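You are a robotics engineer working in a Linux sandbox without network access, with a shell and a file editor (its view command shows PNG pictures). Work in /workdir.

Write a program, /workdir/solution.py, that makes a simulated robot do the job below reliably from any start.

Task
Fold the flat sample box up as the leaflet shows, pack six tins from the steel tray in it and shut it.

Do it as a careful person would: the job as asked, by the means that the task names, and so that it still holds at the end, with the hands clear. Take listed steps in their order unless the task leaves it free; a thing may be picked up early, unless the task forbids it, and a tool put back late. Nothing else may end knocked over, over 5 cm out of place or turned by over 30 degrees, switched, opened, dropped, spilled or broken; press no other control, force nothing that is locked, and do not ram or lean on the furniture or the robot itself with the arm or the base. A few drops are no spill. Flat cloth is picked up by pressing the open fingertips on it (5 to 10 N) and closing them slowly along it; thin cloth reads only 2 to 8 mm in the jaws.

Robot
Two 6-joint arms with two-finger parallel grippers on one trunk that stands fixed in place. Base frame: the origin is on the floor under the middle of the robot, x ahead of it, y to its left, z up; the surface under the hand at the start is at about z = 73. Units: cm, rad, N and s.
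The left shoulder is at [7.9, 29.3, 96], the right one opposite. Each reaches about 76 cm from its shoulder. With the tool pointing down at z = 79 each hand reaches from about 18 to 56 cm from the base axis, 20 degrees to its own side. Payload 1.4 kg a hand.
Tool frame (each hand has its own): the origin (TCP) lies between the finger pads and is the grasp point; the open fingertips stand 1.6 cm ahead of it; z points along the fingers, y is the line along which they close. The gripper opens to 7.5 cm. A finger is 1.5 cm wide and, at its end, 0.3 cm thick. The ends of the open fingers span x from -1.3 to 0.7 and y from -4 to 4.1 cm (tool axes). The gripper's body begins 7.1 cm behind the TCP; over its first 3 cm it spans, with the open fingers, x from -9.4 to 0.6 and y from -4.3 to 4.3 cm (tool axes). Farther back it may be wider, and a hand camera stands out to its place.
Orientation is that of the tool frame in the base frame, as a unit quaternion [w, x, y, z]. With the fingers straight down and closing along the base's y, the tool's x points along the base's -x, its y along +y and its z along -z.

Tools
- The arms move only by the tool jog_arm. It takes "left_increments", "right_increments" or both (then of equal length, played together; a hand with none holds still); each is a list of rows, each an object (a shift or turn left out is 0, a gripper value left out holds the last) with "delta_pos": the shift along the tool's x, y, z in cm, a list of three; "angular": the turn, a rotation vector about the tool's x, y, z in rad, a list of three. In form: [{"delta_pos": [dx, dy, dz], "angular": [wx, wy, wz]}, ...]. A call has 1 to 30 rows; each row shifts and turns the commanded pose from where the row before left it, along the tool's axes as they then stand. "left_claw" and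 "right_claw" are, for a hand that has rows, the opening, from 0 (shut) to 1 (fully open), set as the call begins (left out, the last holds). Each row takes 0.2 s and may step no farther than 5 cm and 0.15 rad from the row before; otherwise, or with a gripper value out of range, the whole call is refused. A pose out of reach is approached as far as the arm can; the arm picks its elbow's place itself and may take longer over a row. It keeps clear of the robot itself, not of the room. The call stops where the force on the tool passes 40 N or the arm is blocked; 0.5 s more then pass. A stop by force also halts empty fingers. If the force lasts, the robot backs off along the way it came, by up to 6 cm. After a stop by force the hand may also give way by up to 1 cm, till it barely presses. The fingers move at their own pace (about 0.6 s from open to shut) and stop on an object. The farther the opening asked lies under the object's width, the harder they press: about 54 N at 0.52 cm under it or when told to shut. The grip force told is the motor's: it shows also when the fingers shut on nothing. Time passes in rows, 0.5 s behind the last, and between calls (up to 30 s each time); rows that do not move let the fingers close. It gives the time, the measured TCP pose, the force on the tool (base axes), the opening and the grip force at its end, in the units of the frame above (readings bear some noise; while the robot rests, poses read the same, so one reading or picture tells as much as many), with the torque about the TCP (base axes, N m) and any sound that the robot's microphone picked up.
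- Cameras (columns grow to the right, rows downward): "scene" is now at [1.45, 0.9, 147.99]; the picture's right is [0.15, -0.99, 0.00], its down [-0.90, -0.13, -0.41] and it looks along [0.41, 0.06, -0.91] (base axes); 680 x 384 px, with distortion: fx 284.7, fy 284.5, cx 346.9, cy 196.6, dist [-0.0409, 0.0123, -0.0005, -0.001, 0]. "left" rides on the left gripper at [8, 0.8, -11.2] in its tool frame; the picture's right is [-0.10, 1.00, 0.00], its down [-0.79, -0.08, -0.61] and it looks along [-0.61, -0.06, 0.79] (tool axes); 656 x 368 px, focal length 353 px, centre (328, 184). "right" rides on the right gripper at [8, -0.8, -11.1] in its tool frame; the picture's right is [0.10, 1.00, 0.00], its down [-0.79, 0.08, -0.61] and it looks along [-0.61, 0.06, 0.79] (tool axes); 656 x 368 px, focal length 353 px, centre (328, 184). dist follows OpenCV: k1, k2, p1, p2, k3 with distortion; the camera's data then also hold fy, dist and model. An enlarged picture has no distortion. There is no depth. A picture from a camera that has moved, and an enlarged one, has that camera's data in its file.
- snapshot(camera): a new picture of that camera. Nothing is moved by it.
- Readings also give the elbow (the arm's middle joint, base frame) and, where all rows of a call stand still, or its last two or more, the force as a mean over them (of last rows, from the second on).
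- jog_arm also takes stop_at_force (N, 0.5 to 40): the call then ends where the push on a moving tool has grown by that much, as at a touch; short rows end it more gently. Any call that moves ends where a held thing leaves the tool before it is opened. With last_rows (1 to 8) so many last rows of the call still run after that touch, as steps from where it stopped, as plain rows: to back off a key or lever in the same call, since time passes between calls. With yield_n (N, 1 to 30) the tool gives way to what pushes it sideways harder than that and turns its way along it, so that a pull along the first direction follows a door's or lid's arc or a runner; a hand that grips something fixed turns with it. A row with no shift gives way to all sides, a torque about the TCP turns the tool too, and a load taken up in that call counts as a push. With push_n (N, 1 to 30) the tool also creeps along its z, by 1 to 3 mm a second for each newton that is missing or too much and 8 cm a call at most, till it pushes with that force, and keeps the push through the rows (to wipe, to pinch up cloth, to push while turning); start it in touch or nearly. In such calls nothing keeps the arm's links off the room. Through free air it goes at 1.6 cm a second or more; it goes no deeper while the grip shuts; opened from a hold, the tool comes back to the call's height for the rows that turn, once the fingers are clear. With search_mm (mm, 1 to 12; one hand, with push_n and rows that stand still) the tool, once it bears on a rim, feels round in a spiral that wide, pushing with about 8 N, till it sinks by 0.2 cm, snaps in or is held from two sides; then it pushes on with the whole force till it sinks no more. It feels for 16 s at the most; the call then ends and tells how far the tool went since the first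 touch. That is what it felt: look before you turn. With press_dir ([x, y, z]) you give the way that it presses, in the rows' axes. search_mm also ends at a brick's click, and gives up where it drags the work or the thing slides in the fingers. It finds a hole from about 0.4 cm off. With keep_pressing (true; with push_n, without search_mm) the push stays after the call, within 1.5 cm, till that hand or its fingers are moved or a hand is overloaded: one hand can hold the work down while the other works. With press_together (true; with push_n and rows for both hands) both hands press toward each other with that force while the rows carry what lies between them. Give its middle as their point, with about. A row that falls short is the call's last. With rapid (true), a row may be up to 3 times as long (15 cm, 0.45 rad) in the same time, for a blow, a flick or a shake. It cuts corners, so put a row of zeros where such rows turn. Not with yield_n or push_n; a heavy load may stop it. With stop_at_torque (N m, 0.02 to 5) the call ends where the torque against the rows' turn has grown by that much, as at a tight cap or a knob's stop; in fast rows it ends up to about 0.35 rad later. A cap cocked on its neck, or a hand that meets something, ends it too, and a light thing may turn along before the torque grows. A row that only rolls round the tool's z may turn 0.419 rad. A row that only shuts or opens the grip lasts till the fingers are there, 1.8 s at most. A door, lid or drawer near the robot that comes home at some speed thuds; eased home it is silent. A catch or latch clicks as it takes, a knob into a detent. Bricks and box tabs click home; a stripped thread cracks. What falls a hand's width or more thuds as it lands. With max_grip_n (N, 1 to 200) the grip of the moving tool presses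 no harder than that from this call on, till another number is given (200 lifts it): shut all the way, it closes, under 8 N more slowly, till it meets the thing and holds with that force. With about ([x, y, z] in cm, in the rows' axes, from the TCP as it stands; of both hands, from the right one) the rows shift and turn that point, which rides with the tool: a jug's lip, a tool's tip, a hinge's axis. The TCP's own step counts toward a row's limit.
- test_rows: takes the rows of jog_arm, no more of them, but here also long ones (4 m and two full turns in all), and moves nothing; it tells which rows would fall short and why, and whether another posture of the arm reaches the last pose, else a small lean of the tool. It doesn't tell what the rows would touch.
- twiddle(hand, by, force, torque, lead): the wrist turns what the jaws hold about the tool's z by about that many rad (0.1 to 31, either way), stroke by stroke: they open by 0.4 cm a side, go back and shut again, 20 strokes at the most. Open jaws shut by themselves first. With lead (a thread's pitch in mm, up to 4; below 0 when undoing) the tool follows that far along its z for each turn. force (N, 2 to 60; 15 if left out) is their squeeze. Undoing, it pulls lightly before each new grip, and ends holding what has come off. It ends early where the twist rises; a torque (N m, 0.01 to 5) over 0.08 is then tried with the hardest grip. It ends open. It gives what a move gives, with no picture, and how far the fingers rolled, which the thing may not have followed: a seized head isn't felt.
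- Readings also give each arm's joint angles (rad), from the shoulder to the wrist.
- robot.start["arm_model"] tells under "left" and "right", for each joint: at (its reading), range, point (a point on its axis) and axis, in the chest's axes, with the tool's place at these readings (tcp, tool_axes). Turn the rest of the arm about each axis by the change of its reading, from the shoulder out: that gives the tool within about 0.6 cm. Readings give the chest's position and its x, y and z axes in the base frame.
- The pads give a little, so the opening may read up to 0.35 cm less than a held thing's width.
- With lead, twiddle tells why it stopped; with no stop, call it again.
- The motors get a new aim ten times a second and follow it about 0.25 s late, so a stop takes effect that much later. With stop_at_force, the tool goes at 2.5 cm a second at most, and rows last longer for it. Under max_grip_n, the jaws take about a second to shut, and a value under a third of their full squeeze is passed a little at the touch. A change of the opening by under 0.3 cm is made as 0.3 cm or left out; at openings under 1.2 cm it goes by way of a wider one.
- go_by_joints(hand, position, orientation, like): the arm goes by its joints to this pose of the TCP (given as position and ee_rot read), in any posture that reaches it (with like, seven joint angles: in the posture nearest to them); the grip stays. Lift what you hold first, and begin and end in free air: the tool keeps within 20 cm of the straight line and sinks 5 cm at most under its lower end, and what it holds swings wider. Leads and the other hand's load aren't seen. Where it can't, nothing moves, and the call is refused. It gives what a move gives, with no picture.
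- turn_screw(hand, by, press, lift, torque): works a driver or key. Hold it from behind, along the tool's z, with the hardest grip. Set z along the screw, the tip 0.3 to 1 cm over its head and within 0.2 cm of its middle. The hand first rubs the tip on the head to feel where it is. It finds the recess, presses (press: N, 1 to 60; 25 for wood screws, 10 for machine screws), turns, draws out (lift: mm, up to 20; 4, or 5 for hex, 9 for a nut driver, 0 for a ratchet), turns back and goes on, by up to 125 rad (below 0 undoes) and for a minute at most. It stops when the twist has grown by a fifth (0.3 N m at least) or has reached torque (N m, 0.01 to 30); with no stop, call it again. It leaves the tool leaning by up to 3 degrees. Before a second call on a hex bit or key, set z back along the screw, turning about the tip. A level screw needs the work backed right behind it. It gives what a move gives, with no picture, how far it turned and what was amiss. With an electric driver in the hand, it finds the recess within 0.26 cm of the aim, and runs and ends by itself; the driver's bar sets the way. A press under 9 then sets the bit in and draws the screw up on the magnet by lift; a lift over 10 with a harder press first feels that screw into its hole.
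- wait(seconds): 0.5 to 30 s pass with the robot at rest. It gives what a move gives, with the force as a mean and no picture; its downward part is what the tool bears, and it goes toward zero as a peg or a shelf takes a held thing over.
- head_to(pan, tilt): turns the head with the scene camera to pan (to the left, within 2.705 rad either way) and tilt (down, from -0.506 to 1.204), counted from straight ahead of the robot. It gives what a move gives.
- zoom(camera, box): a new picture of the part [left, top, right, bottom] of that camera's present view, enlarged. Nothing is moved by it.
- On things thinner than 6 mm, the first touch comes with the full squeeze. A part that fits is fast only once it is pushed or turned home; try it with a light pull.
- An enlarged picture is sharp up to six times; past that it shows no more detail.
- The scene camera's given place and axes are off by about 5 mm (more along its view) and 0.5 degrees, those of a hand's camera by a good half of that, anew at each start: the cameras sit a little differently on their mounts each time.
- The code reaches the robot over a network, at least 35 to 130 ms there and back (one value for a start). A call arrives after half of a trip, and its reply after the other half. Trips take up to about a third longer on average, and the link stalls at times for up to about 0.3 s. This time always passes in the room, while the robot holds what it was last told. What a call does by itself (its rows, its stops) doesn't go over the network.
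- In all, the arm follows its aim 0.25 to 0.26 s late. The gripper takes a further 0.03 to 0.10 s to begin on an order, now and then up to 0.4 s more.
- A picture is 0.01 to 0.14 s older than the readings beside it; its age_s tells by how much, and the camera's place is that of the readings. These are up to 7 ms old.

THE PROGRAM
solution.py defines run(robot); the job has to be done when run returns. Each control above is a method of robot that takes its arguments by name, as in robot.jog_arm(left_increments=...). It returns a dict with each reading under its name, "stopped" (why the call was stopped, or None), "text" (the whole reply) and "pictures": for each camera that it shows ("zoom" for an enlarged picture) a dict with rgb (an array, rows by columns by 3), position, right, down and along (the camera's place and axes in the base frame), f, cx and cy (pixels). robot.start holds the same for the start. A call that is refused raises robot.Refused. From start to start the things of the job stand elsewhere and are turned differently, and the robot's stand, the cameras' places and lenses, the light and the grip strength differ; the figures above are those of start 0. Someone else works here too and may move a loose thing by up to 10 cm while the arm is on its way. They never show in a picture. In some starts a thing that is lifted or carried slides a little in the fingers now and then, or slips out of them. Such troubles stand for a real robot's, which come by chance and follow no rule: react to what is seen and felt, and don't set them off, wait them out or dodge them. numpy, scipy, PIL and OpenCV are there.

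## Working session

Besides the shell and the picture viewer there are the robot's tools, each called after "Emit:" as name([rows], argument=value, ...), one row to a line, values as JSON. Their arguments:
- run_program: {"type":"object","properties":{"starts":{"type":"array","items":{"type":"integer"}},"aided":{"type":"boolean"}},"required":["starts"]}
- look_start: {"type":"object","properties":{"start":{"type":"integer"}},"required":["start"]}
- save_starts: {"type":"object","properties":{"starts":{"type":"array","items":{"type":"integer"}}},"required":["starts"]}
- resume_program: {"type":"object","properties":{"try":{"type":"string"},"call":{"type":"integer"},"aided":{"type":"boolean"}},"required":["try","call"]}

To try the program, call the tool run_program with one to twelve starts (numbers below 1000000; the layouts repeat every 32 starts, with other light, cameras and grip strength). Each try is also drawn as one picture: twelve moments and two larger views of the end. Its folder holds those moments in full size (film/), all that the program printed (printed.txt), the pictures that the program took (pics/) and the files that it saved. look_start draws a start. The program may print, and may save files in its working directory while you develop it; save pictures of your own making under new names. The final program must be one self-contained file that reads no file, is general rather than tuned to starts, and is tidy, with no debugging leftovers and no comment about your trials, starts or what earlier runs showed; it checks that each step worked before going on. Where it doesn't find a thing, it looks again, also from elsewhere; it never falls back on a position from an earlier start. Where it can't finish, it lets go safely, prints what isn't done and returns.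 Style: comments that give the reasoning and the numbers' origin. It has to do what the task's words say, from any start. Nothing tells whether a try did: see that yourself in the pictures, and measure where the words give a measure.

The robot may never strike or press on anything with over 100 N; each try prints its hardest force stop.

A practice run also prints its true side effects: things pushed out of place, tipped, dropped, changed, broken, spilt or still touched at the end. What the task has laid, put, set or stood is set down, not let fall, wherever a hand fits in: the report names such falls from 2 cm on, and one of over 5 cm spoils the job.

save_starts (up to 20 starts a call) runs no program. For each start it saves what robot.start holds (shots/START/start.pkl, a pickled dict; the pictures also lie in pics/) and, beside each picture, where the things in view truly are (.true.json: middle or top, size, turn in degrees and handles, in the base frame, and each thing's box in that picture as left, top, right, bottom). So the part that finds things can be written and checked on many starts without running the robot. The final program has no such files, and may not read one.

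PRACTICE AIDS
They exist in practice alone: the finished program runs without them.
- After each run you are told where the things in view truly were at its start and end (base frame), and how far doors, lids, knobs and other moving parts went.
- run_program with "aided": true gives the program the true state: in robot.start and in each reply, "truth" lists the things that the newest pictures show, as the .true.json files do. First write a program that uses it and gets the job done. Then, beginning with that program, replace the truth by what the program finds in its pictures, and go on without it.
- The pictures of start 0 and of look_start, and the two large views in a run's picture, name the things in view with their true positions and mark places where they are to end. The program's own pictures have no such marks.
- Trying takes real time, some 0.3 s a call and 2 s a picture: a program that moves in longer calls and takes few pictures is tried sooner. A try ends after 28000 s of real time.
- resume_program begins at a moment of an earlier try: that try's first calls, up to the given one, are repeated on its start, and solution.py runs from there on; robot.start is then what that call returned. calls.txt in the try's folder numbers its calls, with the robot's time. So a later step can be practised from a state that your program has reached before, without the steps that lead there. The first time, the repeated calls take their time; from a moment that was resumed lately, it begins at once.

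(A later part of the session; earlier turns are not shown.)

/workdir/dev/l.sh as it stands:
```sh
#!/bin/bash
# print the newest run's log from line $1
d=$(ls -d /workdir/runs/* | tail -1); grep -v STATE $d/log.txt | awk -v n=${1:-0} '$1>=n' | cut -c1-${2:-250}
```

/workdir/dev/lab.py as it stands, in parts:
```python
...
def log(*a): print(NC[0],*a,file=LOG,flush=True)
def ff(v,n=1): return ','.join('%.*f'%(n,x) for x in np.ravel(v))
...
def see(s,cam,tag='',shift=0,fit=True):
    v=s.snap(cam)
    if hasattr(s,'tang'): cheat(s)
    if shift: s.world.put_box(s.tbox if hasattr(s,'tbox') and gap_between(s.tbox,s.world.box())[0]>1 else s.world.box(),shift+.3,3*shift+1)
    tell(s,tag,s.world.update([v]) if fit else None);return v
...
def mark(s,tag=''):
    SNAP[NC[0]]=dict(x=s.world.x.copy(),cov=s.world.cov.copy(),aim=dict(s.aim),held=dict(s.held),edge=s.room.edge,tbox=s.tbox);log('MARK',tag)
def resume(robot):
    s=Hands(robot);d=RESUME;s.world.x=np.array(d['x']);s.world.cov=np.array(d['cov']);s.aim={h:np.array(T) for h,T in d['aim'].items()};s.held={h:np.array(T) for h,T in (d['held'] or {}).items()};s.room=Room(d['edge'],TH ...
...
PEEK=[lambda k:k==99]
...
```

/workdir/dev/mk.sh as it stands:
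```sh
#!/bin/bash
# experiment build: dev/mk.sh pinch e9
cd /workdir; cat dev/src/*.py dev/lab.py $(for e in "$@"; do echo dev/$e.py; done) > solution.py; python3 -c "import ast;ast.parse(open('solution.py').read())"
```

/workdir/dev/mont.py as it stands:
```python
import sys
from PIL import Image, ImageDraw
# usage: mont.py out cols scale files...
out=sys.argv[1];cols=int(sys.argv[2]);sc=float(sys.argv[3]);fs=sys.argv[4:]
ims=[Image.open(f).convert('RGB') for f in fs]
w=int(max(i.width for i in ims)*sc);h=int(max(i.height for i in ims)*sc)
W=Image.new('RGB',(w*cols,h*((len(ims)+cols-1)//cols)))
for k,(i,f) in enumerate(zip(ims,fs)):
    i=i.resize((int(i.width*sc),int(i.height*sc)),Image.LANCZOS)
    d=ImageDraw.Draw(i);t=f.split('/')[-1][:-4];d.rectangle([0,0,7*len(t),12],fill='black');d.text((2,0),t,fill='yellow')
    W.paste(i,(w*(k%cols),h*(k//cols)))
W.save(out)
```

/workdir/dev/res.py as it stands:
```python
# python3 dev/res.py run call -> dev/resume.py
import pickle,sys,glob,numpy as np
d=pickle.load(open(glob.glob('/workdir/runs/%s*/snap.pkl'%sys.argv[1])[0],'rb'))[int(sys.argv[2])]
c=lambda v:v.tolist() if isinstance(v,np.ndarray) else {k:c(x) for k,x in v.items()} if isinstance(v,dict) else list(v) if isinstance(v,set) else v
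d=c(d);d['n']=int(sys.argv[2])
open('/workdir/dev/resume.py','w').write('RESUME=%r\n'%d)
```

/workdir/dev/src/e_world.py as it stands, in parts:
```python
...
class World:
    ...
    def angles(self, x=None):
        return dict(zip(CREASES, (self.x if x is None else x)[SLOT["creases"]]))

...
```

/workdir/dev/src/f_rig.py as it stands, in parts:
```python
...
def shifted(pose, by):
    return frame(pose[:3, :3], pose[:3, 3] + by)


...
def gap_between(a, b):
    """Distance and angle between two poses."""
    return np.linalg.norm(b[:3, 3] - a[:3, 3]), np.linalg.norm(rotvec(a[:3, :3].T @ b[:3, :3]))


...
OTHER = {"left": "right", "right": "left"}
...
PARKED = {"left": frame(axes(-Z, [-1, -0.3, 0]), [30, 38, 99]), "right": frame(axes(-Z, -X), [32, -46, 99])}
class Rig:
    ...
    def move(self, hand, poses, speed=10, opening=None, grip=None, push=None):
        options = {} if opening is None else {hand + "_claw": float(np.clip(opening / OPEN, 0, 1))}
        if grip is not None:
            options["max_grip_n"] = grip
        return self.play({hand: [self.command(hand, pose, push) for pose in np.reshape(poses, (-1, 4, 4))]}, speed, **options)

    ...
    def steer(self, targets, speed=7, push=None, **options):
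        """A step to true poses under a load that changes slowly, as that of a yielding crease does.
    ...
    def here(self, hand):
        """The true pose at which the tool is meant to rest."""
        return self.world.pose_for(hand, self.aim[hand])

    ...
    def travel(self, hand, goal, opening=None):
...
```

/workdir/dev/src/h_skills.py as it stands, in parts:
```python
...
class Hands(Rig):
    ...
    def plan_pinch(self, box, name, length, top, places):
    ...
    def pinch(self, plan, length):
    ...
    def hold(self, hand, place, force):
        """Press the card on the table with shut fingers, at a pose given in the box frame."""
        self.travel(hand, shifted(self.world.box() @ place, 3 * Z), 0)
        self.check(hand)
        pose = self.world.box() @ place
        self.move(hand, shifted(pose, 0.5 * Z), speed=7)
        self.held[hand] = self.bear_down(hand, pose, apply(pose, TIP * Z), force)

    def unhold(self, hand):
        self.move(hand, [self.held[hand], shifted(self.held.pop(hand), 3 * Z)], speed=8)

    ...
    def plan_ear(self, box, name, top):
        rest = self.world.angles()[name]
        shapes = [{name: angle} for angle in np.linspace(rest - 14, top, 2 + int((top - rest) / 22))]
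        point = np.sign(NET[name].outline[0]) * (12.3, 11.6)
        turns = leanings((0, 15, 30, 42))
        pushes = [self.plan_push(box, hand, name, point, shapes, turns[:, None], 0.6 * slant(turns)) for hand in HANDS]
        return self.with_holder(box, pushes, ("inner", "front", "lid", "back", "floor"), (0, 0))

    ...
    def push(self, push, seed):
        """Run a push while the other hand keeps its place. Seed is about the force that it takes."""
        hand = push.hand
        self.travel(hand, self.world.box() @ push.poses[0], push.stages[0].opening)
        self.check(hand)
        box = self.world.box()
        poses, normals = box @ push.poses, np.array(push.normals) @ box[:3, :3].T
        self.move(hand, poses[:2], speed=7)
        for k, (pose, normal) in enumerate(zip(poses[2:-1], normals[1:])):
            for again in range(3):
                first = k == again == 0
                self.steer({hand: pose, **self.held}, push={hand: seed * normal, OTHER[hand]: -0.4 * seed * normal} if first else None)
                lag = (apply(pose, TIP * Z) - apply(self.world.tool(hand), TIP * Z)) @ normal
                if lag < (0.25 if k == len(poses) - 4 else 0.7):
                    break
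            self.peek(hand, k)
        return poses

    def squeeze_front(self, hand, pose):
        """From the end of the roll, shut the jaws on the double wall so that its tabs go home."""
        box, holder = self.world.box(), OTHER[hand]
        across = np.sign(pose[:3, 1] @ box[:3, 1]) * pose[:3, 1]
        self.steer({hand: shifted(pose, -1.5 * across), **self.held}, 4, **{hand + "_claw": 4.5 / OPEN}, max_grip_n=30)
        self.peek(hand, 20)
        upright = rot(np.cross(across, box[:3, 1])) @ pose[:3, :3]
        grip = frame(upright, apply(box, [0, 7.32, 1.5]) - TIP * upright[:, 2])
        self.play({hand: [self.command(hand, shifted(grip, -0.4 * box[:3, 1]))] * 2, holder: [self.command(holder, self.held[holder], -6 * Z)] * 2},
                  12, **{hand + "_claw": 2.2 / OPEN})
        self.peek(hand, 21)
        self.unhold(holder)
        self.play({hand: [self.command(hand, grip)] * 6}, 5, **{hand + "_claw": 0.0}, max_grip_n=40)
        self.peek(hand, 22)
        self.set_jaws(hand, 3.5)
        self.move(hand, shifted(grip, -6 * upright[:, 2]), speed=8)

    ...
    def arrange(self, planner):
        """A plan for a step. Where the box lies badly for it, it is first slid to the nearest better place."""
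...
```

```bash
cd /workdir; ls runs runs/031_start10 runs/031_start10/film pics | head -120; cat dev/e12.py dev/plan1.py dev/load.py dev/edge.py
```

```text
pics:

runs:
003_start3
004_start3
005_start3
006_start16
007_start15
008_start15
009_start15
010_start15
011_start21
012_start3
013_start15
013_start22
013_start8
014_start3
015_start3
016_start3
017_start3
018_start3
019_start3
020_start3
021_start3
022_start10
023_start10
024_start10
025_start10
026_start10
027_start10
028_start10
029_start10
030_start10
031_start10

runs/031_start10:
calls.txt
film
film.png
log.txt
pics
printed.txt
rec.pkl
snap.pkl
solution.py

runs/031_start10/film:
00_0s.png
01_31s.png
02_48s.png
03_74s.png
04_92s.png
05_118s.png
06_141s.png
07_180s.png
08_212s.png
09_264s.png
10_314s.png
11_376s.png
def rows_of(ps): return [{"delta_pos":d[:3,3].tolist(),"angular":rotvec(d[:3,:3]).tolist()} for d in (inverse(a)@b for a,b in zip(ps,ps[1:]))]
def main(robot,S):
    s=Hands(robot);s.play({h:[PARKED[h]] for h in HANDS},20);rng=np.random.default_rng(0);out=[]
    def rp(h,p):
        for _ in range(200):
            t=rng.uniform(0,45);b=rng.uniform(0,6.3)
            T=frame(rot(rad(t)*np.array([np.cos(b),np.sin(b),0]))@rot(Z*rng.uniform(-3.1,3.1))@np.diag([-1.,1,-1]),p)
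            if arm_angles(h,T)[1]>0.15: return T
    def via(h,T):
        a,b=arm_angles(h,np.array([s.aim[h],T]))[0];return [arm_chain(h,a+t*(b-a))[0] for t in (0.25,0.5,0.75)]+[T]
    while len(out)<170:
        R=rp('right',[rng.uniform(30,50),rng.uniform(-25,-5),rng.uniform(75,82)])
        if R is None: continue
        d=rot(Z*rng.uniform(-0.9,0.9))@Y;L=rp('left',R[:3,3]+32*d+[0,0,rng.uniform(-4,4)])
        if L is None: continue
        ps=[shifted(L,-k*1.0*d) for k in range(1,27)]
        if arm_angles('left',np.array(ps))[1].min()<0.05: continue
        Ls=[s.aim['left']]+via('left',L)+ps;Rs=[s.aim['right']]+via('right',R)+[R]*26
        try: r=robot.test_rows(left_increments=rows_of(Ls),right_increments=rows_of(Rs))['text']
        except robot.Refused as e: r='REF '+str(e)
        out.append(('two',Ls,Rs,r))
    while len(out)<290:
        p=np.array([38,rng.uniform(-50,5),rng.uniform(74,84)]);R=rp('right',p)
        if R is None: continue
        ps=[shifted(R,-k*1.0*X) for k in range(1,27)]
        Rs=[s.aim['right']]+via('right',R)+ps
        try: r=robot.test_rows(right_increments=rows_of(Rs))['text']
        except robot.Refused as e: r='REF '+str(e)
        out.append(('one',None,Rs,r))
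    pickle.dump(out,open('tests.pkl','wb'))
import sys;sys.path.insert(0,'dev')
from load import *
class R: start=pickle.load(open('shots/10/start.pkl','rb'))
s=Hands(R);s.room=Room(25,{})
for k,v in dict(near=71,far=72).items(): s.world.assume(k,v,1)
def ff(v,n=1): return ','.join('%.*f'%(n,x) for x in np.ravel(v))
B=frame(rot(Z*rad(4)),[38.9,-25.2,73])
for n in ['far back ear','near back ear','far front ear','near front ear']:
    t=time.time();p=s.plan_ear(B,n,160);print(n,p and (p[0].hand,ff(p[0].poses[1][:3,2],2),ff(p[1][:3,3]),ff(p[1][:3,2],2)),time.time()-t);s.world.assume(n,87,1)
for k in('rim','inner'): s.world.assume(k,35,1)
for x in (38,46):
  print('x',x)
  for yaw in (45,15,0,-30,-60,-90):
    row='';t=time.time()
    for y in (-30,-24,-18,-12,-6,0):
        p=s.plan_roll(frame(rot(Z*rad(yaw)),[x,y,73]));row+=' %s'%(p[0].hand[0]+'%+.1f'%p[0].merit if p else '  .  ')
    print('%4d'%yaw,row,'%.1f s'%(time.time()-t))
import pickle,sys,glob,time,json
exec(''.join(open(f).read() for f in sorted(glob.glob('/workdir/dev/src/*.py'))))
np.set_printoptions(precision=2,suppress=True,linewidth=220)
def draw(w,view,x=None):
    im=np.clip(255*(view.rgb/255)**0.7,0,255).astype(np.uint8)[:,:,::-1].copy()
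    idx,px,n=visible_cuts(view,w.camera(view,x),w.frames(x))
    o=find_edges(view,px,n,np.full(len(px),3.))
    for p,k in zip(px,o): cv2.circle(im,(int(round(p[0])),int(round(p[1]))),1,(0,0,255) if not abs(k)<1.5 else (255,255,0),-1)
    im[view.hidden>0]//=2
    return im
import sys;sys.path.insert(0,'dev')
from load import *
from PIL import Image
def prof(v,pose):
    pitch=0.25;corner=np.array([12.,-60.])
    px,shown=top_view(v,pose,TABLE_Z,corner,(150,380),pitch)
    rgb=v.sample(v.rgb,px);green=v.sample(v.excess,px)/v.sample(v.level,px)>0.05
    return rgb,shown&~green
out=[]
for n in range(32):
    st=pickle.load(open(f'shots/{n}/start.pkl','rb'));w=World();w.note_readings(st)
    v=w.view('scene',st['pictures']['scene']);rgb,ok=prof(v,w.camera(v))
    tr=json.load(open(f'shots/{n}/pics/000_scene.true.json'))
    tr=tr if isinstance(tr,list) else tr['things']
    b=[t for t in tr if t['name']=='flat sample box'][0]
    L=np.log(rgb+8);d=np.linalg.norm(L[4:]-L[:-4],axis=2);g=ok[4:]&ok[:-4]
    sc=(np.minimum(d,0.35)*g).sum(1)/np.maximum(g.sum(1),60)/0.35
    xs=12+0.25*(np.arange(len(sc))+2)
    pk=[(xs[i],round(sc[i],2)) for i in range(3,len(sc)-3) if sc[i]==sc[i-3:i+4].max() and sc[i]>0.35]
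    print(n,np.round(b['centre'][:2],0),round((b['yaw']+360)%360-180),[(float(a),float(c)) for a,c in pk])
    im=np.ascontiguousarray(rgb[::-1,::-1].clip(0,255).astype(np.uint8))
    for x in (20,30,40): cv2.line(im,(0,int(149-(x-12)*4)),(8,int(149-(x-12)*4)),(255,0,0))
    cv2.putText(im,str(n),(12,14),0,0.5,(255,255,0));out.append(im)
Image.fromarray(np.vstack([np.hstack(out[i:i+4]) for i in range(0,32,4)])).save('/tmp/m.png')
```

View /workdir/start0/pics/000_scene.png

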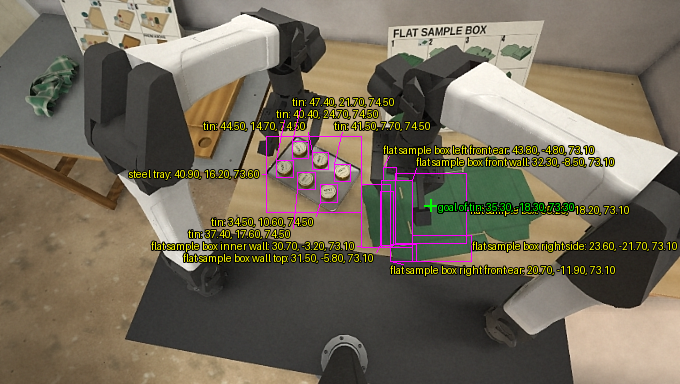

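View /workdir/runs/031_start10/film.png

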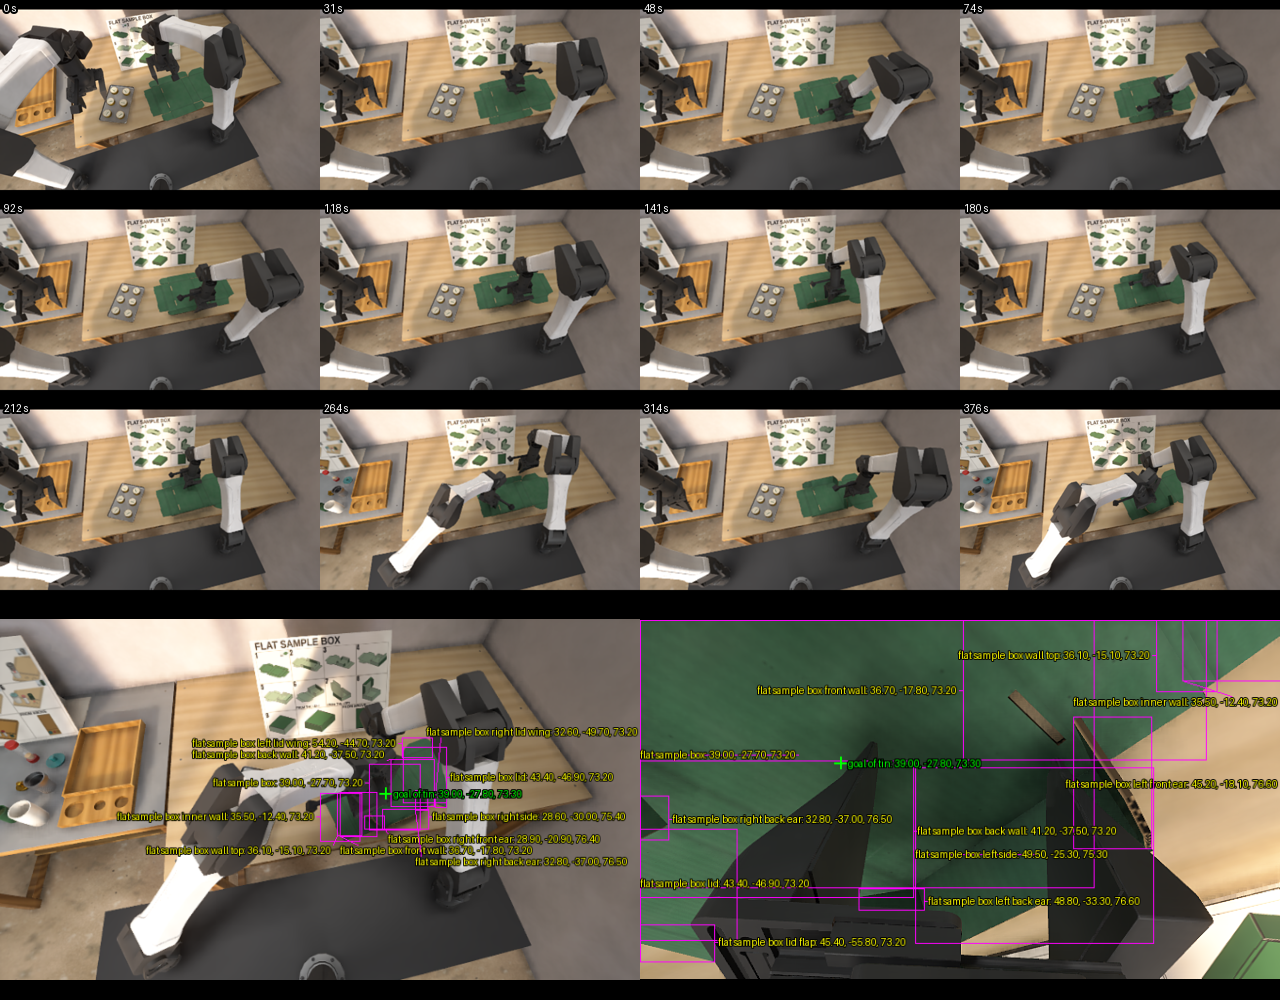

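```bash
cd /workdir; dev/l.sh 192 220 | sed -n 1,75p
```

```text
192 PLAN far back ear right 0.4 -0.00,0.00,-1.00 0.07,1.00,0.00 -0.00,0.00,-1.00 hold -5.5,9.6,1.9 -0.00,0.00,-1.00
193 r tip -7.9,-21.0,24.3 z -0.00,0.00,-1.00 e 0.1,-0.1,-0.1 F 0,0,-3 M -0.01,0.01,-0.08 w 7.46 0
194 l tip -5.4,9.5,3.5 z 0.00,-0.00,-1.00 e 0.1,-0.1,0.1 F -4,10,1 M -0.06,-0.03,-0.07 w 0.0 42
195 LOOK check True 49/50 box 38.3,-24.8,0.0,0.0,-0.0,3.9 true 38.9,-25.2,4.0 {'far': (73, 72.7), 'near': (70, 70.6)}
196 l tip -5.5,9.6,1.0 z -0.00,0.00,-1.00 e 0.1,0.0,0.2 F 1,0,1 M 0.00,0.02,-0.00 w 0.0 41
197 l tip -5.4,9.6,0.4 z -0.00,0.00,-1.00 e 0.1,-0.0,0.3 F 4,-6,6 M 0.09,-0.01,-0.04 w 0.0 42
198 l tip -5.4,9.6,0.2 z -0.01,0.00,-1.00 e 0.0,0.0,0.7 F 2,-2,9 M 0.09,0.00,-0.03 w 0.0 42
199 l tip -5.4,9.9,0.0 z -0.00,0.00,-1.00 e -0.1,-1.2,1.6 F 3,-3,16 M 0.18,0.04,-0.00 w 0.0 42
200 r tip 12.6,-11.0,6.4 z -0.00,0.00,-1.00 e -0.3,-0.0,-0.0 F -5,2,-1 M -0.05,-0.02,-0.06 w 2.05 0
201 LOOK check True 37/39 box 38.4,-24.7,-0.0,0.0,-0.0,3.8 true 38.9,-25.2,4.0 {'far': (73, 72.7), 'near': (70, 70.6)}
202 r tip 12.8,-11.0,2.0 z -0.00,0.00,-1.00 e -0.1,0.1,0.1 F -2,0,2 M -0.04,0.07,0.01 w 0.0 0
203 r tip 10.6,-11.5,2.1 z -0.03,0.01,-1.00 e 0.3,0.0,-0.2 F 7,-1,-1 M -0.01,0.08,-0.03 w 0.0 0
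203 l tip -5.5,9.6,0.1 z 0.00,0.01,-1.00 e -0.4,-1.0,1.4 F 3,-4,14 M 0.13,0.14,-0.05 w 0.0 42
204 PEEK 38.9,-25.2,4.0 {'far back ear': 6.7, 'far': 81.2, 'near': 70.6}
205 r tip 9.7,-11.8,2.9 z -0.00,0.00,-1.00 e 0.2,0.1,-0.2 F 7,-1,-3 M 0.09,0.07,-0.07 w 0.0 0
205 l tip -5.5,9.7,0.1 z 0.00,0.01,-1.00 e -0.3,-0.8,1.1 F -5,6,11 M -0.01,0.11,-0.05 w 0.0 42
206 PEEK 38.9,-25.2,3.0 {'far back ear': 11.4, 'near': 70.6}
207 r tip 8.4,-11.2,3.4 z 0.01,-0.01,-1.00 e 0.5,-0.1,-0.2 F 7,-3,-3 M 0.05,-0.00,-0.03 w 0.0 0
207 l tip -5.5,9.6,0.2 z 0.01,0.00,-1.00 e -0.2,-0.8,1.0 F 3,-5,10 M 0.10,0.09,-0.06 w 0.0 41
208 PEEK 38.9,-25.2,3.0 {'far back ear': 23.6, 'front': 2.1, 'far': 93.5}
209 r tip 6.7,-9.9,3.7 z -0.00,-0.01,-1.00 e 0.4,-0.3,-0.2 F 6,-3,-3 M -0.02,0.02,0.02 w 0.0 0
209 l tip -5.4,9.6,0.2 z 0.01,0.00,-1.00 e -0.1,-0.6,0.9 F -4,6,8 M 0.02,0.02,-0.09 w 0.0 42
210 PEEK 38.8,-25.3,3.0 {'far back ear': 62.7, 'front': 1.9, 'back': -1.6, 'far': 90.8, 'near': 70.6}
211 r tip 6.2,-8.0,4.0 z -0.01,-0.01,-1.00 e 0.3,-0.4,-0.2 F 6,-3,-2 M 0.05,-0.02,0.04 w 0.0 0
211 l tip -5.5,9.6,0.3 z 0.00,0.01,-1.00 e -0.0,-0.5,0.8 F -3,4,8 M 0.09,0.03,-0.07 w 0.0 42
212 PEEK 38.8,-25.3,3.0 {'far back ear': 96.4, 'far': 84.6, 'near': 70.6}
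213 r tip 6.1,-6.2,3.9 z -0.01,0.00,-1.00 e 0.0,-0.3,-0.3 F 5,-3,-2 M -0.05,0.00,0.05 w 0.0 0
213 l tip -5.5,9.6,0.2 z 0.00,0.01,-1.00 e 0.0,-0.5,0.7 F -3,6,6 M 0.06,0.04,-0.04 w 0.0 42
214 PEEK 38.8,-25.3,3.0 {'far back ear': 119.9, 'far': 77.5, 'near': 70.6}
215 r tip 7.0,-4.5,3.9 z -0.00,0.00,-1.00 e -0.0,-0.1,-0.1 F -5,-1,2 M -0.02,-0.07,0.05 w 0.0 0
215 l tip -5.5,9.6,0.3 z 0.00,-0.00,-1.00 e 0.1,-0.4,0.6 F 4,-6,8 M 0.11,0.02,-0.01 w 0.0 42
216 PEEK 38.8,-25.3,3.0 {'far back ear': 140.6, 'far': 70.2, 'near': 70.6}
217 r tip 8.3,-3.6,3.3 z -0.01,0.00,-1.00 e -0.1,-0.1,-0.0 F -6,0,2 M -0.02,0.00,0.00 w 0.0 0
217 l tip -5.6,9.5,0.3 z 0.00,-0.00,-1.00 e 0.1,-0.4,0.6 F 3,-6,7 M 0.12,-0.02,-0.04 w 0.0 42
218 PEEK 38.8,-25.3,3.0 {'far back ear': 158.7, 'far': 67.9, 'near': 70.6}
219 r tip 6.3,-6.2,8.2 z -0.01,0.00,-1.00 e -0.1,-0.1,-0.2 F 1,-0,-2 M -0.04,-0.04,-0.02 w 0.0 0
220 LOOK free True 70/73 box 38.4,-24.9,0.0,-0.0,0.0,3.1 true 38.8,-25.3,3.0 {'far': (64, 64.2), 'far back ear': (81, 81.6), 'near': (70, 70.6), 'near back ear': (-2, None)}
221 l tip -5.6,9.8,3.1 z -0.01,0.01,-1.00 e 0.1,0.1,-0.2 F -0,1,-3 M -0.04,-0.04,0.04 w 0.0 42
221 MARK far back ear
221 PLAN near back ear right 0.4 0.00,0.00,-1.00 0.05,1.00,0.00 0.00,0.00,-1.00 hold 0.5,10.1,2.0 0.12,-0.23,-0.97
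222 r tip -7.5,-20.6,24.2 z -0.00,0.00,-1.00 e 0.1,0.1,-0.3 F 1,0,-2 M -0.03,-0.06,-0.05 w 0.0 0
223 l tip 0.6,9.7,3.4 z 0.12,-0.23,-0.97 e 0.0,0.0,-0.1 F 5,-9,-1 M 0.09,0.04,0.08 w 0.0 41
224 LOOK check True 76/79 box 38.2,-24.9,0.0,0.0,-0.0,3.0 true 38.8,-25.3,3.0 {'far': (64, 64.2), 'far back ear': (81, 81.5), 'near': (70, 70.6), 'near back ear': (-2, None)}
225 l tip 0.8,9.8,0.8 z 0.12,-0.22,-0.97 e 0.1,-0.0,-0.1 F -7,9,1 M -0.00,-0.03,0.03 w 0.0 42
226 l tip 0.8,9.7,0.3 z 0.12,-0.22,-0.97 e 0.1,-0.0,0.1 F -8,10,3 M -0.01,-0.06,0.03 w 0.0 42
227 l tip 0.7,9.7,0.1 z 0.11,-0.23,-0.97 e 0.1,-0.0,0.4 F -0,1,7 M 0.12,0.07,0.02 w 0.0 42
228 l tip 0.5,9.8,-0.1 z 0.10,-0.22,-0.97 e 0.4,-2.0,1.8 F -2,5,15 M 0.01,0.21,-0.04 w 0.0 42
229 r tip -13.1,-11.0,6.2 z -0.00,0.00,-1.00 e -0.2,-0.0,-0.1 F 4,-1,0 M -0.04,0.04,-0.02 w 0.0 0
230 LOOK check True 34/34 box 38.4,-25.1,0.0,-0.0,-0.0,3.2 true 38.8,-25.3,3.0 {'far': (64, None), 'far back ear': (81, None), 'near': (70, 70.6)}
231 r tip -13.0,-11.0,1.8 z 0.00,-0.00,-1.00 e -0.1,-0.0,0.0 F 0,0,3 M 0.01,0.03,-0.02 w 0.0 0
232 r tip -11.0,-11.8,2.2 z 0.02,0.00,-1.00 e -0.3,0.1,-0.2 F -4,1,1 M -0.01,-0.02,0.02 w 0.0 0
232 l tip 0.3,10.1,-0.0 z 0.11,-0.23,-0.97 e 0.6,-2.0,1.6 F 4,-4,14 M 0.14,0.13,0.04 w 0.0 41
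233 PEEK 38.8,-25.3,3.0 {'near back ear': 7.4, 'near': 76.8}
234 r tip -10.0,-11.9,2.9 z 0.00,-0.00,-1.00 e -0.4,-0.0,-0.2 F -4,1,1 M 0.02,-0.04,0.02 w 0.0 0
234 l tip 0.3,10.1,0.0 z 0.11,-0.23,-0.97 e 0.5,-1.9,1.3 F 3,-4,11 M -0.02,0.14,0.00 w 0.0 41
235 PEEK 38.8,-25.3,3.0 {'near back ear': 13.6}
236 r tip -8.3,-11.2,3.4 z -0.00,-0.01,-1.00 e -0.3,-0.1,-0.2 F -3,-1,-1 M 0.05,-0.01,0.08 w 0.0 0
236 l tip 0.5,10.3,0.0 z 0.12,-0.22,-0.97 e 0.4,-1.7,1.1 F -5,5,9 M -0.05,0.11,0.06 w 0.0 42
237 PEEK 39.0,-25.1,4.0 {'near back ear': 34.7}
238 r tip -7.0,-9.8,3.9 z -0.01,-0.00,-1.00 e -0.3,-0.3,-0.3 F -3,0,-2 M -0.05,-0.05,0.04 w 0.0 0
238 l tip 0.4,10.2,0.1 z 0.12,-0.22,-0.97 e 0.4,-1.5,0.9 F -4,6,8 M -0.09,0.08,0.03 w 0.0 41
239 PEEK 39.0,-25.1,4.0 {'front': 2.1, 'near back ear': 60.2, 'near': 84.0}
240 r tip -6.5,-7.8,4.1 z -0.00,-0.00,-1.00 e -0.4,-0.2,-0.3 F 3,-3,-2 M -0.04,0.04,0.07 w 0.0 0
240 l tip 0.5,10.2,0.1 z 0.12,-0.22,-0.97 e 0.4,-1.3,0.9 F 5,-6,7 M 0.14,0.04,0.04 w 0.0 42
241 PEEK 39.0,-25.1,4.0 {'near back ear': 93.0, 'back': -1.6, 'near': 79.2}
242 r tip -6.3,-6.4,4.0 z 0.00,-0.00,-1.00 e -0.2,-0.3,-0.3 F -2,-1,-1 M -0.08,-0.02,0.02 w 0.0 0
242 l tip 0.6,10.2,0.2 z 0.12,-0.22,-0.97 e 0.5,-1.1,0.8 F -4,2,5 M 0.02,0.02,0.06 w 0.0 41
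243 PEEK 39.0,-25.1,4.0 {'near back ear': 114.0, 'near': 76.4}
244 r tip -7.1,-4.7,3.9 z 0.01,0.00,-1.00 e 0.0,-0.3,-0.2 F 4,-1,-3 M -0.01,0.06,0.00 w 0.0 0
244 l tip 0.5,10.2,0.2 z 0.12,-0.22,-0.97 e 0.5,-0.9,0.7 F -3,4,7 M -0.01,0.06,0.00 w 0.0 42
245 PEEK 39.0,-25.1,4.0 {'near back ear': 137.0, 'near': 70.3}
246 r tip -8.6,-3.4,3.4 z 0.01,0.01,-1.00 e 0.0,-0.2,-0.2 F 3,-1,-2 M -0.02,0.05,0.05 w 0.0 0
246 l tip 0.4,10.1,0.2 z 0.11,-0.22,-0.97 e 0.4,-0.9,0.6 F -3,6,4 M -0.06,0.02,-0.03 w 0.0 41
247 PEEK 38.9,-25.1,4.0 {'near back ear': 159.0, 'near': 67.0}
248 r tip -6.6,-6.2,8.4 z -0.00,0.00,-1.00 e 0.0,0.0,-0.1 F 0,1,-3 M -0.01,-0.07,-0.03 w 0.0 0
```

```bash
cd /workdir; python3 - <<'E'
p='dev/src/h_skills.py';s=open(p).read()
s=s.replace("""                self.steer({hand: pose, **self.held}, push={hand: seed * normal, OTHER[hand]: -0.4 * seed * normal} if first else None)
""","""                self.steer({hand: pose}, push={hand: seed * normal} if first else None)
""")
s=s.replace("self.steer({hand: shifted(pose, -1.5 * across), **self.held}, 4,","self.steer({hand: shifted(pose, -1.5 * across)}, 4,")
open(p,'w').write(s)
E
cat > dev/e10.py <<'E'
def crease(s,name,L,goal,top,places):
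    for i in range(7):
        rest=s.world.angles()[name]+(s.world.angles()['inner'] if name=='rim' else 0)
        if rest>=goal: break
        p=s.arrange(lambda box:s.plan_pinch(box,name,L,top,places))
        log('PLAN',name,p and (p.hand,p.along,p.flip,p.skew,round(p.back,1),ff(p.states,0)))
        clear(s,OTHER[p.hand]);s.pinch(p,L);see(s,p.hand,'free',0.5)
    mark(s,name)
def say(name,e,place): log('PLAN',name,e.hand,'%.1f'%e.merit,ff(e.poses[1][:3,2],2),ff(e.poses[1][:3,0],2),ff(e.poses[-1][:3,2],2),'hold',ff(place[:3,3]),ff(place[:3,2],2))
def clear(s,h):
    if gap_between(s.here(h),PARKED[h])[0]>3: s.travel(h,PARKED[h])
def ears(s,names,top=168):
    for name in names:
        e,place=s.arrange(lambda box:s.plan_ear(box,name,top));h=e.hand;say(name,e,place)
        clear(s,h);s.hold(OTHER[h],place,18)
        poses=s.push(e,2);s.move(h,[*poses[-3:-8:-1],shifted(poses[-7],4.5*Z)],speed=10)
        see(s,h,'free',0.3);s.unhold(OTHER[h]);mark(s,name)
def roll(s):
    e,place=s.arrange(s.plan_roll);h=e.hand;say('roll',e,place)
    clear(s,h);s.hold(OTHER[h],place,25);mark(s,'held')
    poses=s.push(e,7);mark(s,'rolled');s.squeeze_front(h,poses[-2]);see(s,h,'free',0.5);mark(s,'locked')
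E
cat > dev/e11.py <<'E'
def main(robot,S):
    s=resume(robot);S.append(s);PEEK[0]=lambda k:k>=20
    ears(s,['near front ear'])
    crease(s,'rim',5.34,62,130,(0,1.5,-1.5));PEEK[0]=lambda k:True
    roll(s)
E
python3 dev/res.py 031 278; dev/mk.sh resume e10 e11
```

```text
(no output)
```

Emit:
resume_program(try="031_start10", call=278, aided=true)

```text
start 10: the program crashed; ended at 495 s after 98 calls; force stops 0; side effects: none; picture: runs/032_start10/film.png
truly, at the start (base frame, cm): flat sample box middle [38.3, -23.4, 73.1], turned -177.0 degrees; tin middle [41.4, 8.4, 74.5], turned 61.0 degrees; flat sample box inside top [38.3, -23.5, 73.3], turned -177.0 degrees; tin middle [51.5, 12.2, 74.5], turned 38.0 degrees; tin middle [37.7, 18.5, 74.5], turned 130.0 degrees; tin middle [48.3, 5.3, 74.5], turned 15.0 degrees; tin middle [44.6, 15.3, 74.5], turned 84.0 degrees; tin middle [34.5, 11.6, 74.5], turned 107.0 degrees; flat sample box front wall middle [37.8, -13.3, 73.1], turned to -0.0 degrees (shut 90.0, open 0.0); flat sample box wall top middle [37.7, -10.5, 73.1], turned to -0.0 degrees (shut 90.0, open 0.0); flat sample box inner wall middle [37.5, -7.7, 73.1], turned to -0.0 degrees (shut 90.0, open 0.0); flat sample box right front ear middle [25.7, -13.8, 73.1], turned to -0.0 degrees (shut 90.0, open 0.0); flat sample box right side middle [26.2, -24.0, 73.1], turned to 0.0 degrees (shut 90.0, open 0.0); flat sample box left front ear middle [49.9, -12.5, 73.1], turned to -0.0 degrees (shut 90.0, open 0.0); flat sample box left side middle [50.4, -22.8, 73.1], turned to 0.0 degrees (shut 90.0, open 0.0); flat sample box back wall middle [38.8, -33.5, 73.1], turned to -0.0 degrees (shut 90.0, open 0.0)
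truly, at the end (base frame, cm): flat sample box middle [39.9, -26.0, 73.2], turned -174.0 degrees; tin middle [41.4, 8.4, 74.5], turned 61.0 degrees; flat sample box inside top [40.0, -26.2, 73.3], turned -174.0 degrees; tin middle [51.5, 12.2, 74.5], turned 38.0 degrees; tin middle [37.7, 18.5, 74.5], turned 130.0 degrees; tin middle [48.3, 5.3, 74.5], turned 15.0 degrees; tin middle [44.6, 15.3, 74.5], turned 84.0 degrees; tin middle [34.5, 11.6, 74.5], turned 107.0 degrees; flat sample box inner wall middle [38.4, -10.8, 74.4], turned to 2.9 degrees (shut 90.0, open 0.0); flat sample box wall top middle [38.6, -13.2, 73.3], turned to 22.3 degrees (shut 90.0, open 0.0); flat sample box front wall middle [38.9, -16.0, 73.2], turned to 0.0 degrees (shut 90.0, open 0.0); flat sample box right front ear middle [31.0, -19.2, 76.7], turned to 82.2 degrees (shut 90.0, open 0.0); flat sample box left front ear middle [47.0, -16.8, 76.4], turned to 66.9 degrees (shut 90.0, open 0.0); flat sample box right side middle [29.2, -27.2, 75.3], turned to 62.1 degrees (shut 90.0, open 0.0); flat sample box left side middle [50.4, -25.0, 75.5], turned to 70.4 degrees (shut 90.0, open 0.0); flat sample box right back ear middle [32.4, -34.6, 76.6], turned to 80.8 degrees (shut 90.0, open 0.0)
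truly, parts that move: flat sample box front wall turns from 90 (shut) to 0 (open) degrees: -0 at the start, -0.2 to 2.1 on the way, 0 at the end; flat sample box wall top turns from 90 (shut) to 0 (open) degrees: -0 at the start, -0.1 to 53 on the way, 22.3 at the end; flat sample box inner wall turns from 90 (shut) to 0 (open) degrees: -0 at the start, -0.1 to 17.9 on the way, 2.9 at the end; flat sample box right front ear turns from 90 (shut) to 0 (open) degrees: -0 at the start, -1 to 162.1 on the way, 82.2 at the end; flat sample box right side turns from 90 (shut) to 0 (open) degrees: 0 at the start, 0 to 84 on the way, 62.1 at the end; flat sample box left front ear turns from 90 (shut) to 0 (open) degrees: -0 at the start, -0.6 to 151.6 on the way, 66.9 at the end; flat sample box left side turns from 90 (shut) to 0 (open) degrees: 0 at the start, 0 to 93.5 on the way, 70.4 at the end; flat sample box back wall turns from 90 (shut) to 0 (open) degrees: -0 at the start, -1.6 to 2.8 on the way, 0 at the end
Traceback (most recent call last):
  File "solution.py", line 1328, in run
    try: main(robot,S)
         ~~~~^^^^^^^^^
  File "solution.py", line 1359, in main
    roll(s)
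    ~~~~^^^
  File "solution.py", line 1352, in roll
    e,place=s.arrange(s.plan_roll);h=e.hand;say('roll',e,place)
            ~~~~~~~~~^^^^^^^^^^^^^
  File "solution.py", line 1261, in arrange
    raise Trouble("the hands can't reach the box for this")
<run_path>.Trouble: the hands can't reach the box for this
```

```bash
cd /workdir; dev/l.sh 278 230 | grep -E "PLAN|PEEK|free|TEXT|MARK"
```

```text
278 PLAN near front ear left -0.6 -0.03,-0.50,-0.87 0.06,0.86,-0.50 -0.03,-0.50,-0.87 hold 2.5,-9.4,1.9 0.00,-0.00,-1.00
297 LOOK free True 74/84 box 38.3,-25.1,0.0,-0.0,-0.0,3.6 true 38.9,-25.4,3.0 {'far': (62, 62.0), 'far front ear': (79, None), 'far back ear': (82, 81.3), 'near': (64, None), 'near front ear': (83, 82.7), 'near back ear': (81, 81.
298 MARK near front ear
298 PLAN rim ('right', -1.5, 1, 0, np.float64(1.8), '-2,7,0,6,7,9,14,7,20,22,7,30,30,7,41')
307 PEEK 39.8,-25.6,5.0 {'near front ear': 82.5, 'far front ear': 84.4, 'near': 62.1, 'far': 66.8, 'near back ear': 81.2}
310 LOOK free True 44/46 box 39.4,-24.9,-0.0,0.0,0.0,6.0 true 39.9,-25.7,6.0 {'far': (69, 69.1), 'far front ear': (78, 77.6), 'far back ear': (82, None), 'near': (62, 62.1), 'near front ear': (83, 82.4), 'near back ear': (81, 81.1
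310 PLAN rim ('right', -1.5, 1, 0, np.float64(1.8), '-2,7,1,6,7,10,14,7,21,22,7,32,30,7,42')
318 PEEK 39.9,-25.4,6.0 {'inner': 13.7, 'rim': 24.4, 'near front ear': 82.3, 'far front ear': 71.3, 'near': 62.1, 'far': 70.4, 'near back ear': 81.0}
321 LOOK free True 46/46 box 39.5,-25.3,-0.0,0.0,0.0,6.1 true 39.9,-26.0,6.0 {'rim': (8, 7.5), 'far': (70, 70.4), 'far front ear': (67, 66.9), 'far back ear': (82, None), 'near': (62, 62.1), 'near front ear': (83, 82.3), 'near bac
321 PLAN rim ('right', -1.5, 1, 0, np.float64(1.6), '2,7,8,9,7,21,16,7,30,23,7,39,30,6,48')
329 PEEK 39.9,-26.0,6.0 {'inner': 15.6, 'rim': 29.1, 'near front ear': 82.3, 'far front ear': 66.9, 'near': 62.1, 'far': 70.4, 'near back ear': 80.9}
332 LOOK free True 46/46 box 39.4,-25.2,-0.0,0.0,0.0,6.0 true 39.9,-26.0,6.0 {'rim': (8, 8.0), 'far': (70, 70.4), 'far front ear': (67, 66.9), 'far back ear': (82, None), 'near': (62, 62.1), 'near front ear': (83, 82.3), 'near bac
332 PLAN rim ('right', -1.5, 1, 0, np.float64(1.6), '2,7,8,9,7,21,16,7,30,23,7,39,30,6,48')
340 PEEK 39.9,-26.1,6.0 {'inner': 14.4, 'rim': 27.2, 'near front ear': 82.2, 'far front ear': 66.9, 'near': 62.1, 'far': 70.4, 'near back ear': 80.9}
343 LOOK free True 46/47 box 39.5,-25.4,-0.0,0.0,0.0,6.0 true 39.9,-26.1,6.0 {'rim': (8, 8.7), 'far': (70, 70.4), 'far front ear': (67, 66.9), 'far back ear': (82, None), 'near': (62, 62.1), 'near front ear': (83, 82.2), 'near bac
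343 PLAN rim ('right', -1.5, 1, 0, np.float64(1.6), '2,7,8,9,7,21,16,7,30,23,7,39,30,6,48')
351 PEEK 39.9,-26.1,6.0 {'inner': 16.1, 'rim': 29.3, 'near front ear': 82.2, 'far front ear': 66.9, 'near': 62.1, 'far': 70.4, 'near back ear': 80.9}
354 LOOK free True 45/47 box 39.5,-25.4,-0.0,0.0,0.0,5.9 true 39.9,-26.1,6.0 {'rim': (10, 9.4), 'far': (70, 70.4), 'far front ear': (67, 66.9), 'far back ear': (82, None), 'near': (62, 62.1), 'near front ear': (83, 82.2), 'near ba
354 PLAN rim ('right', -1.5, 1, 0, np.float64(1.7), '2,7,11,12,7,28,22,7,41,32,6,54,42,6,66')
362 PEEK 39.9,-26.1,6.0 {'inner': 17.6, 'rim': 43.1, 'near front ear': 82.2, 'far front ear': 66.9, 'near': 62.1, 'far': 70.4, 'near back ear': 80.9}
365 LOOK free True 47/47 box 39.4,-25.3,-0.0,0.0,0.0,6.1 true 39.9,-26.1,6.0 {'rim': (16, 16.3), 'inner': (2, 2.1), 'far': (70, 70.4), 'far front ear': (67, 66.9), 'far back ear': (82, None), 'near': (63, 62.1), 'near front ear': 
365 PLAN rim ('right', -1.5, 1, 0, np.float64(1.8), '2,7,19,12,7,36,22,6,50,32,6,64,42,6,77')
373 PEEK 39.9,-26.0,6.0 {'inner': 17.9, 'rim': 53.0, 'near front ear': 82.2, 'far front ear': 66.9, 'near': 62.1, 'far': 70.4, 'near back ear': 80.8}
376 LOOK free True 47/48 box 39.4,-25.4,-0.0,0.0,0.0,6.1 true 39.9,-26.0,6.0 {'rim': (23, 22.3), 'inner': (3, 2.9), 'far': (70, 70.4), 'far front ear': (67, 66.9), 'far back ear': (82, None), 'near': (63, 62.1), 'near front ear': 
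376 MARK rim
```

```bash
cd /workdir; dev/l.sh 296 200 | sed -n 1,32p; ls runs/032_start10/pics | head -30
```

```text
296 l tip -8.4,11.3,7.8 z -0.04,-0.50,-0.87 e 0.1,0.1,-0.3 F -0,1,-2 M -0.04,-0.02,-0.01 w 0.0 42
297 LOOK free True 74/84 box 38.3,-25.1,0.0,-0.0,-0.0,3.6 true 38.9,-25.4,3.0 {'far': (62, 62.0), 'far front ear': (79, None), 'far back ear': (82, 81.3), 'near': (64, None), 'near front ear': (83, 82
298 r tip 2.7,-9.0,3.3 z -0.00,0.00,-1.00 e 0.0,0.2,-0.3 F 2,-2,-2 M 0.01,-0.01,0.05 w 0.0 0
298 MARK near front ear
298 PLAN rim ('right', -1.5, 1, 0, np.float64(1.8), '-2,7,0,6,7,9,14,7,20,22,7,30,30,7,41')
299 l tip -4.0,63.6,24.2 z 0.00,-0.01,-1.00 e 0.2,0.0,-0.2 F 4,2,2 M 0.01,-0.04,-0.01 w 0.0 42
300 r tip -1.6,14.8,1.6 z -0.00,-0.03,-1.00 e -0.0,0.3,-0.1 F -0,-1,2 M 0.00,0.04,-0.02 w 7.46 0
301 LOOK check True 31/36 box 38.3,-24.6,0.0,0.0,-0.0,3.6 true 38.9,-25.4,3.0 {'far': (62, 62.0), 'far front ear': (78, 77.5), 'far back ear': (82, None), 'near': (62, 62.1), 'near front ear': (83, 82
302 r tip -1.7,14.6,0.7 z -0.00,-0.04,-1.00 e -0.2,0.1,-0.1 F 4,2,-1 M 0.00,0.05,0.01 w 7.46 0
303 r tip -1.7,14.7,0.4 z -0.00,-0.03,-1.00 e -0.2,0.1,0.4 F 1,-2,12 M 0.34,-0.05,-0.02 w 7.42 0
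304 r tip -1.7,14.8,0.2 z -0.01,-0.02,-1.00 e -1.6,-1.4,1.0 F -2,-3,27 M -0.51,-0.09,-0.06 w 7.42 0
305 r tip -1.7,14.8,0.2 z -0.01,-0.03,-1.00 e -1.6,-1.4,1.0 F -1,-2,27 M -0.65,0.00,-0.07 w 6.75 13
306 r tip -1.4,12.3,1.2 z 0.02,0.43,-0.90 e -0.5,1.3,1.4 F -8,-0,28 M -0.99,-1.52,-0.51 w 4.26 0
307 PEEK 39.8,-25.6,5.0 {'near front ear': 82.5, 'far front ear': 84.4, 'near': 62.1, 'far': 66.8, 'near back ear': 81.2}
308 r tip -1.5,13.1,1.7 z 0.00,0.43,-0.90 e -0.3,0.6,0.5 F -4,-1,10 M -0.27,-0.40,-0.04 w 5.41 0
309 r tip -1.7,14.6,7.1 z -0.00,0.07,-1.00 e -0.2,0.1,-0.3 F 1,0,-4 M 0.01,-0.00,0.03 w 7.49 0
310 LOOK free True 44/46 box 39.4,-24.9,-0.0,0.0,0.0,6.0 true 39.9,-25.7,6.0 {'far': (69, 69.1), 'far front ear': (78, 77.6), 'far back ear': (82, None), 'near': (62, 62.1), 'near front ear': (83, 82.
310 PLAN rim ('right', -1.5, 1, 0, np.float64(1.8), '-2,7,1,6,7,10,14,7,21,22,7,32,30,7,42')
311 r tip -1.4,14.7,1.9 z 0.00,-0.03,-1.00 e -0.1,0.1,0.0 F -4,-3,2 M -0.01,0.01,-0.00 w 7.49 0
312 LOOK check True 44/46 box 39.5,-24.8,0.0,0.0,-0.0,6.0 true 39.9,-25.7,6.0 {'rim': (2, 1.1), 'far': (69, 69.1), 'far front ear': (78, 77.6), 'far back ear': (82, None), 'near': (62, 62.1), 'near fr
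313 r tip -1.5,14.7,0.9 z 0.00,-0.03,-1.00 e -0.1,0.2,0.1 F -1,-0,3 M 0.04,0.07,0.01 w 7.49 0
314 r tip -1.5,14.7,0.4 z -0.00,-0.03,-1.00 e -0.0,0.2,0.4 F -3,-2,8 M 0.22,0.01,-0.01 w 7.49 0
315 r tip -1.5,14.8,0.2 z -0.01,-0.02,-1.00 e -1.4,-1.3,1.2 F -1,-3,27 M -0.43,-0.07,-0.08 w 7.46 0
316 r tip -1.5,14.8,0.1 z -0.00,-0.03,-1.00 e -1.5,-1.3,1.2 F 1,-1,28 M -1.03,0.21,-0.01 w 6.59 14
317 r tip -1.4,14.0,1.7 z 0.01,0.50,-0.86 e -0.6,2.9,2.1 F -3,4,22 M -0.45,-0.00,-0.02 w 5.41 7
318 PEEK 39.9,-25.4,6.0 {'inner': 13.7, 'rim': 24.4, 'near front ear': 82.3, 'far front ear': 71.3, 'near': 62.1, 'far': 70.4, 'near back ear': 81.0}
319 r tip -1.4,14.8,2.1 z 0.00,0.48,-0.88 e -0.1,1.6,0.8 F -0,3,6 M 0.01,-0.01,0.02 w 6.59 0
320 r tip -1.7,14.7,7.0 z -0.00,0.08,-1.00 e -0.2,0.2,-0.4 F 2,1,-3 M 0.05,-0.04,0.04 w 7.49 0
321 LOOK free True 46/46 box 39.5,-25.3,-0.0,0.0,0.0,6.1 true 39.9,-26.0,6.0 {'rim': (8, 7.5), 'far': (70, 70.4), 'far front ear': (67, 66.9), 'far back ear': (82, None), 'near': (62, 62.1), 'near fro
321 PLAN rim ('right', -1.5, 1, 0, np.float64(1.6), '2,7,8,9,7,21,16,7,30,23,7,39,30,6,48')
322 r tip -1.6,14.9,2.7 z -0.00,0.04,-1.00 e -0.1,0.2,0.1 F -1,-1,2 M -0.01,0.03,0.01 w 7.49 0
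323 LOOK check True 44/45 box 39.4,-25.2,-0.0,0.0,0.0,6.1 true 39.9,-26.0,6.0 {'rim': (8, 7.5), 'far': (70, 70.4), 'far front ear': (67, 66.9), 'far back ear': (82, None), 'near': (62, 62.1), 'near fr
320_right.json
320_right.png
326_left.json
326_left.png
337_left.json
337_left.png
342_right.json
342_right.png
349_right.json
349_right.png
352_right.json
352_right.png
354_right.json
354_right.png
360_right.json
360_right.png
363_right.json
363_right.png
366_right.json
366_right.png
372_right.json
372_right.png
375_right.json
375_right.png
377_right.json
377_right.png
384_right.json
384_right.png
387_right.json
387_right.png
```

```bash
cd /workdir; P=runs/032_start10/pics; python3 dev/mont.py /tmp/m.png 2 1 $P/342_right.png $P/349_right.png $P/360_right.png $P/372_right.png
```

```text
(no output)
```

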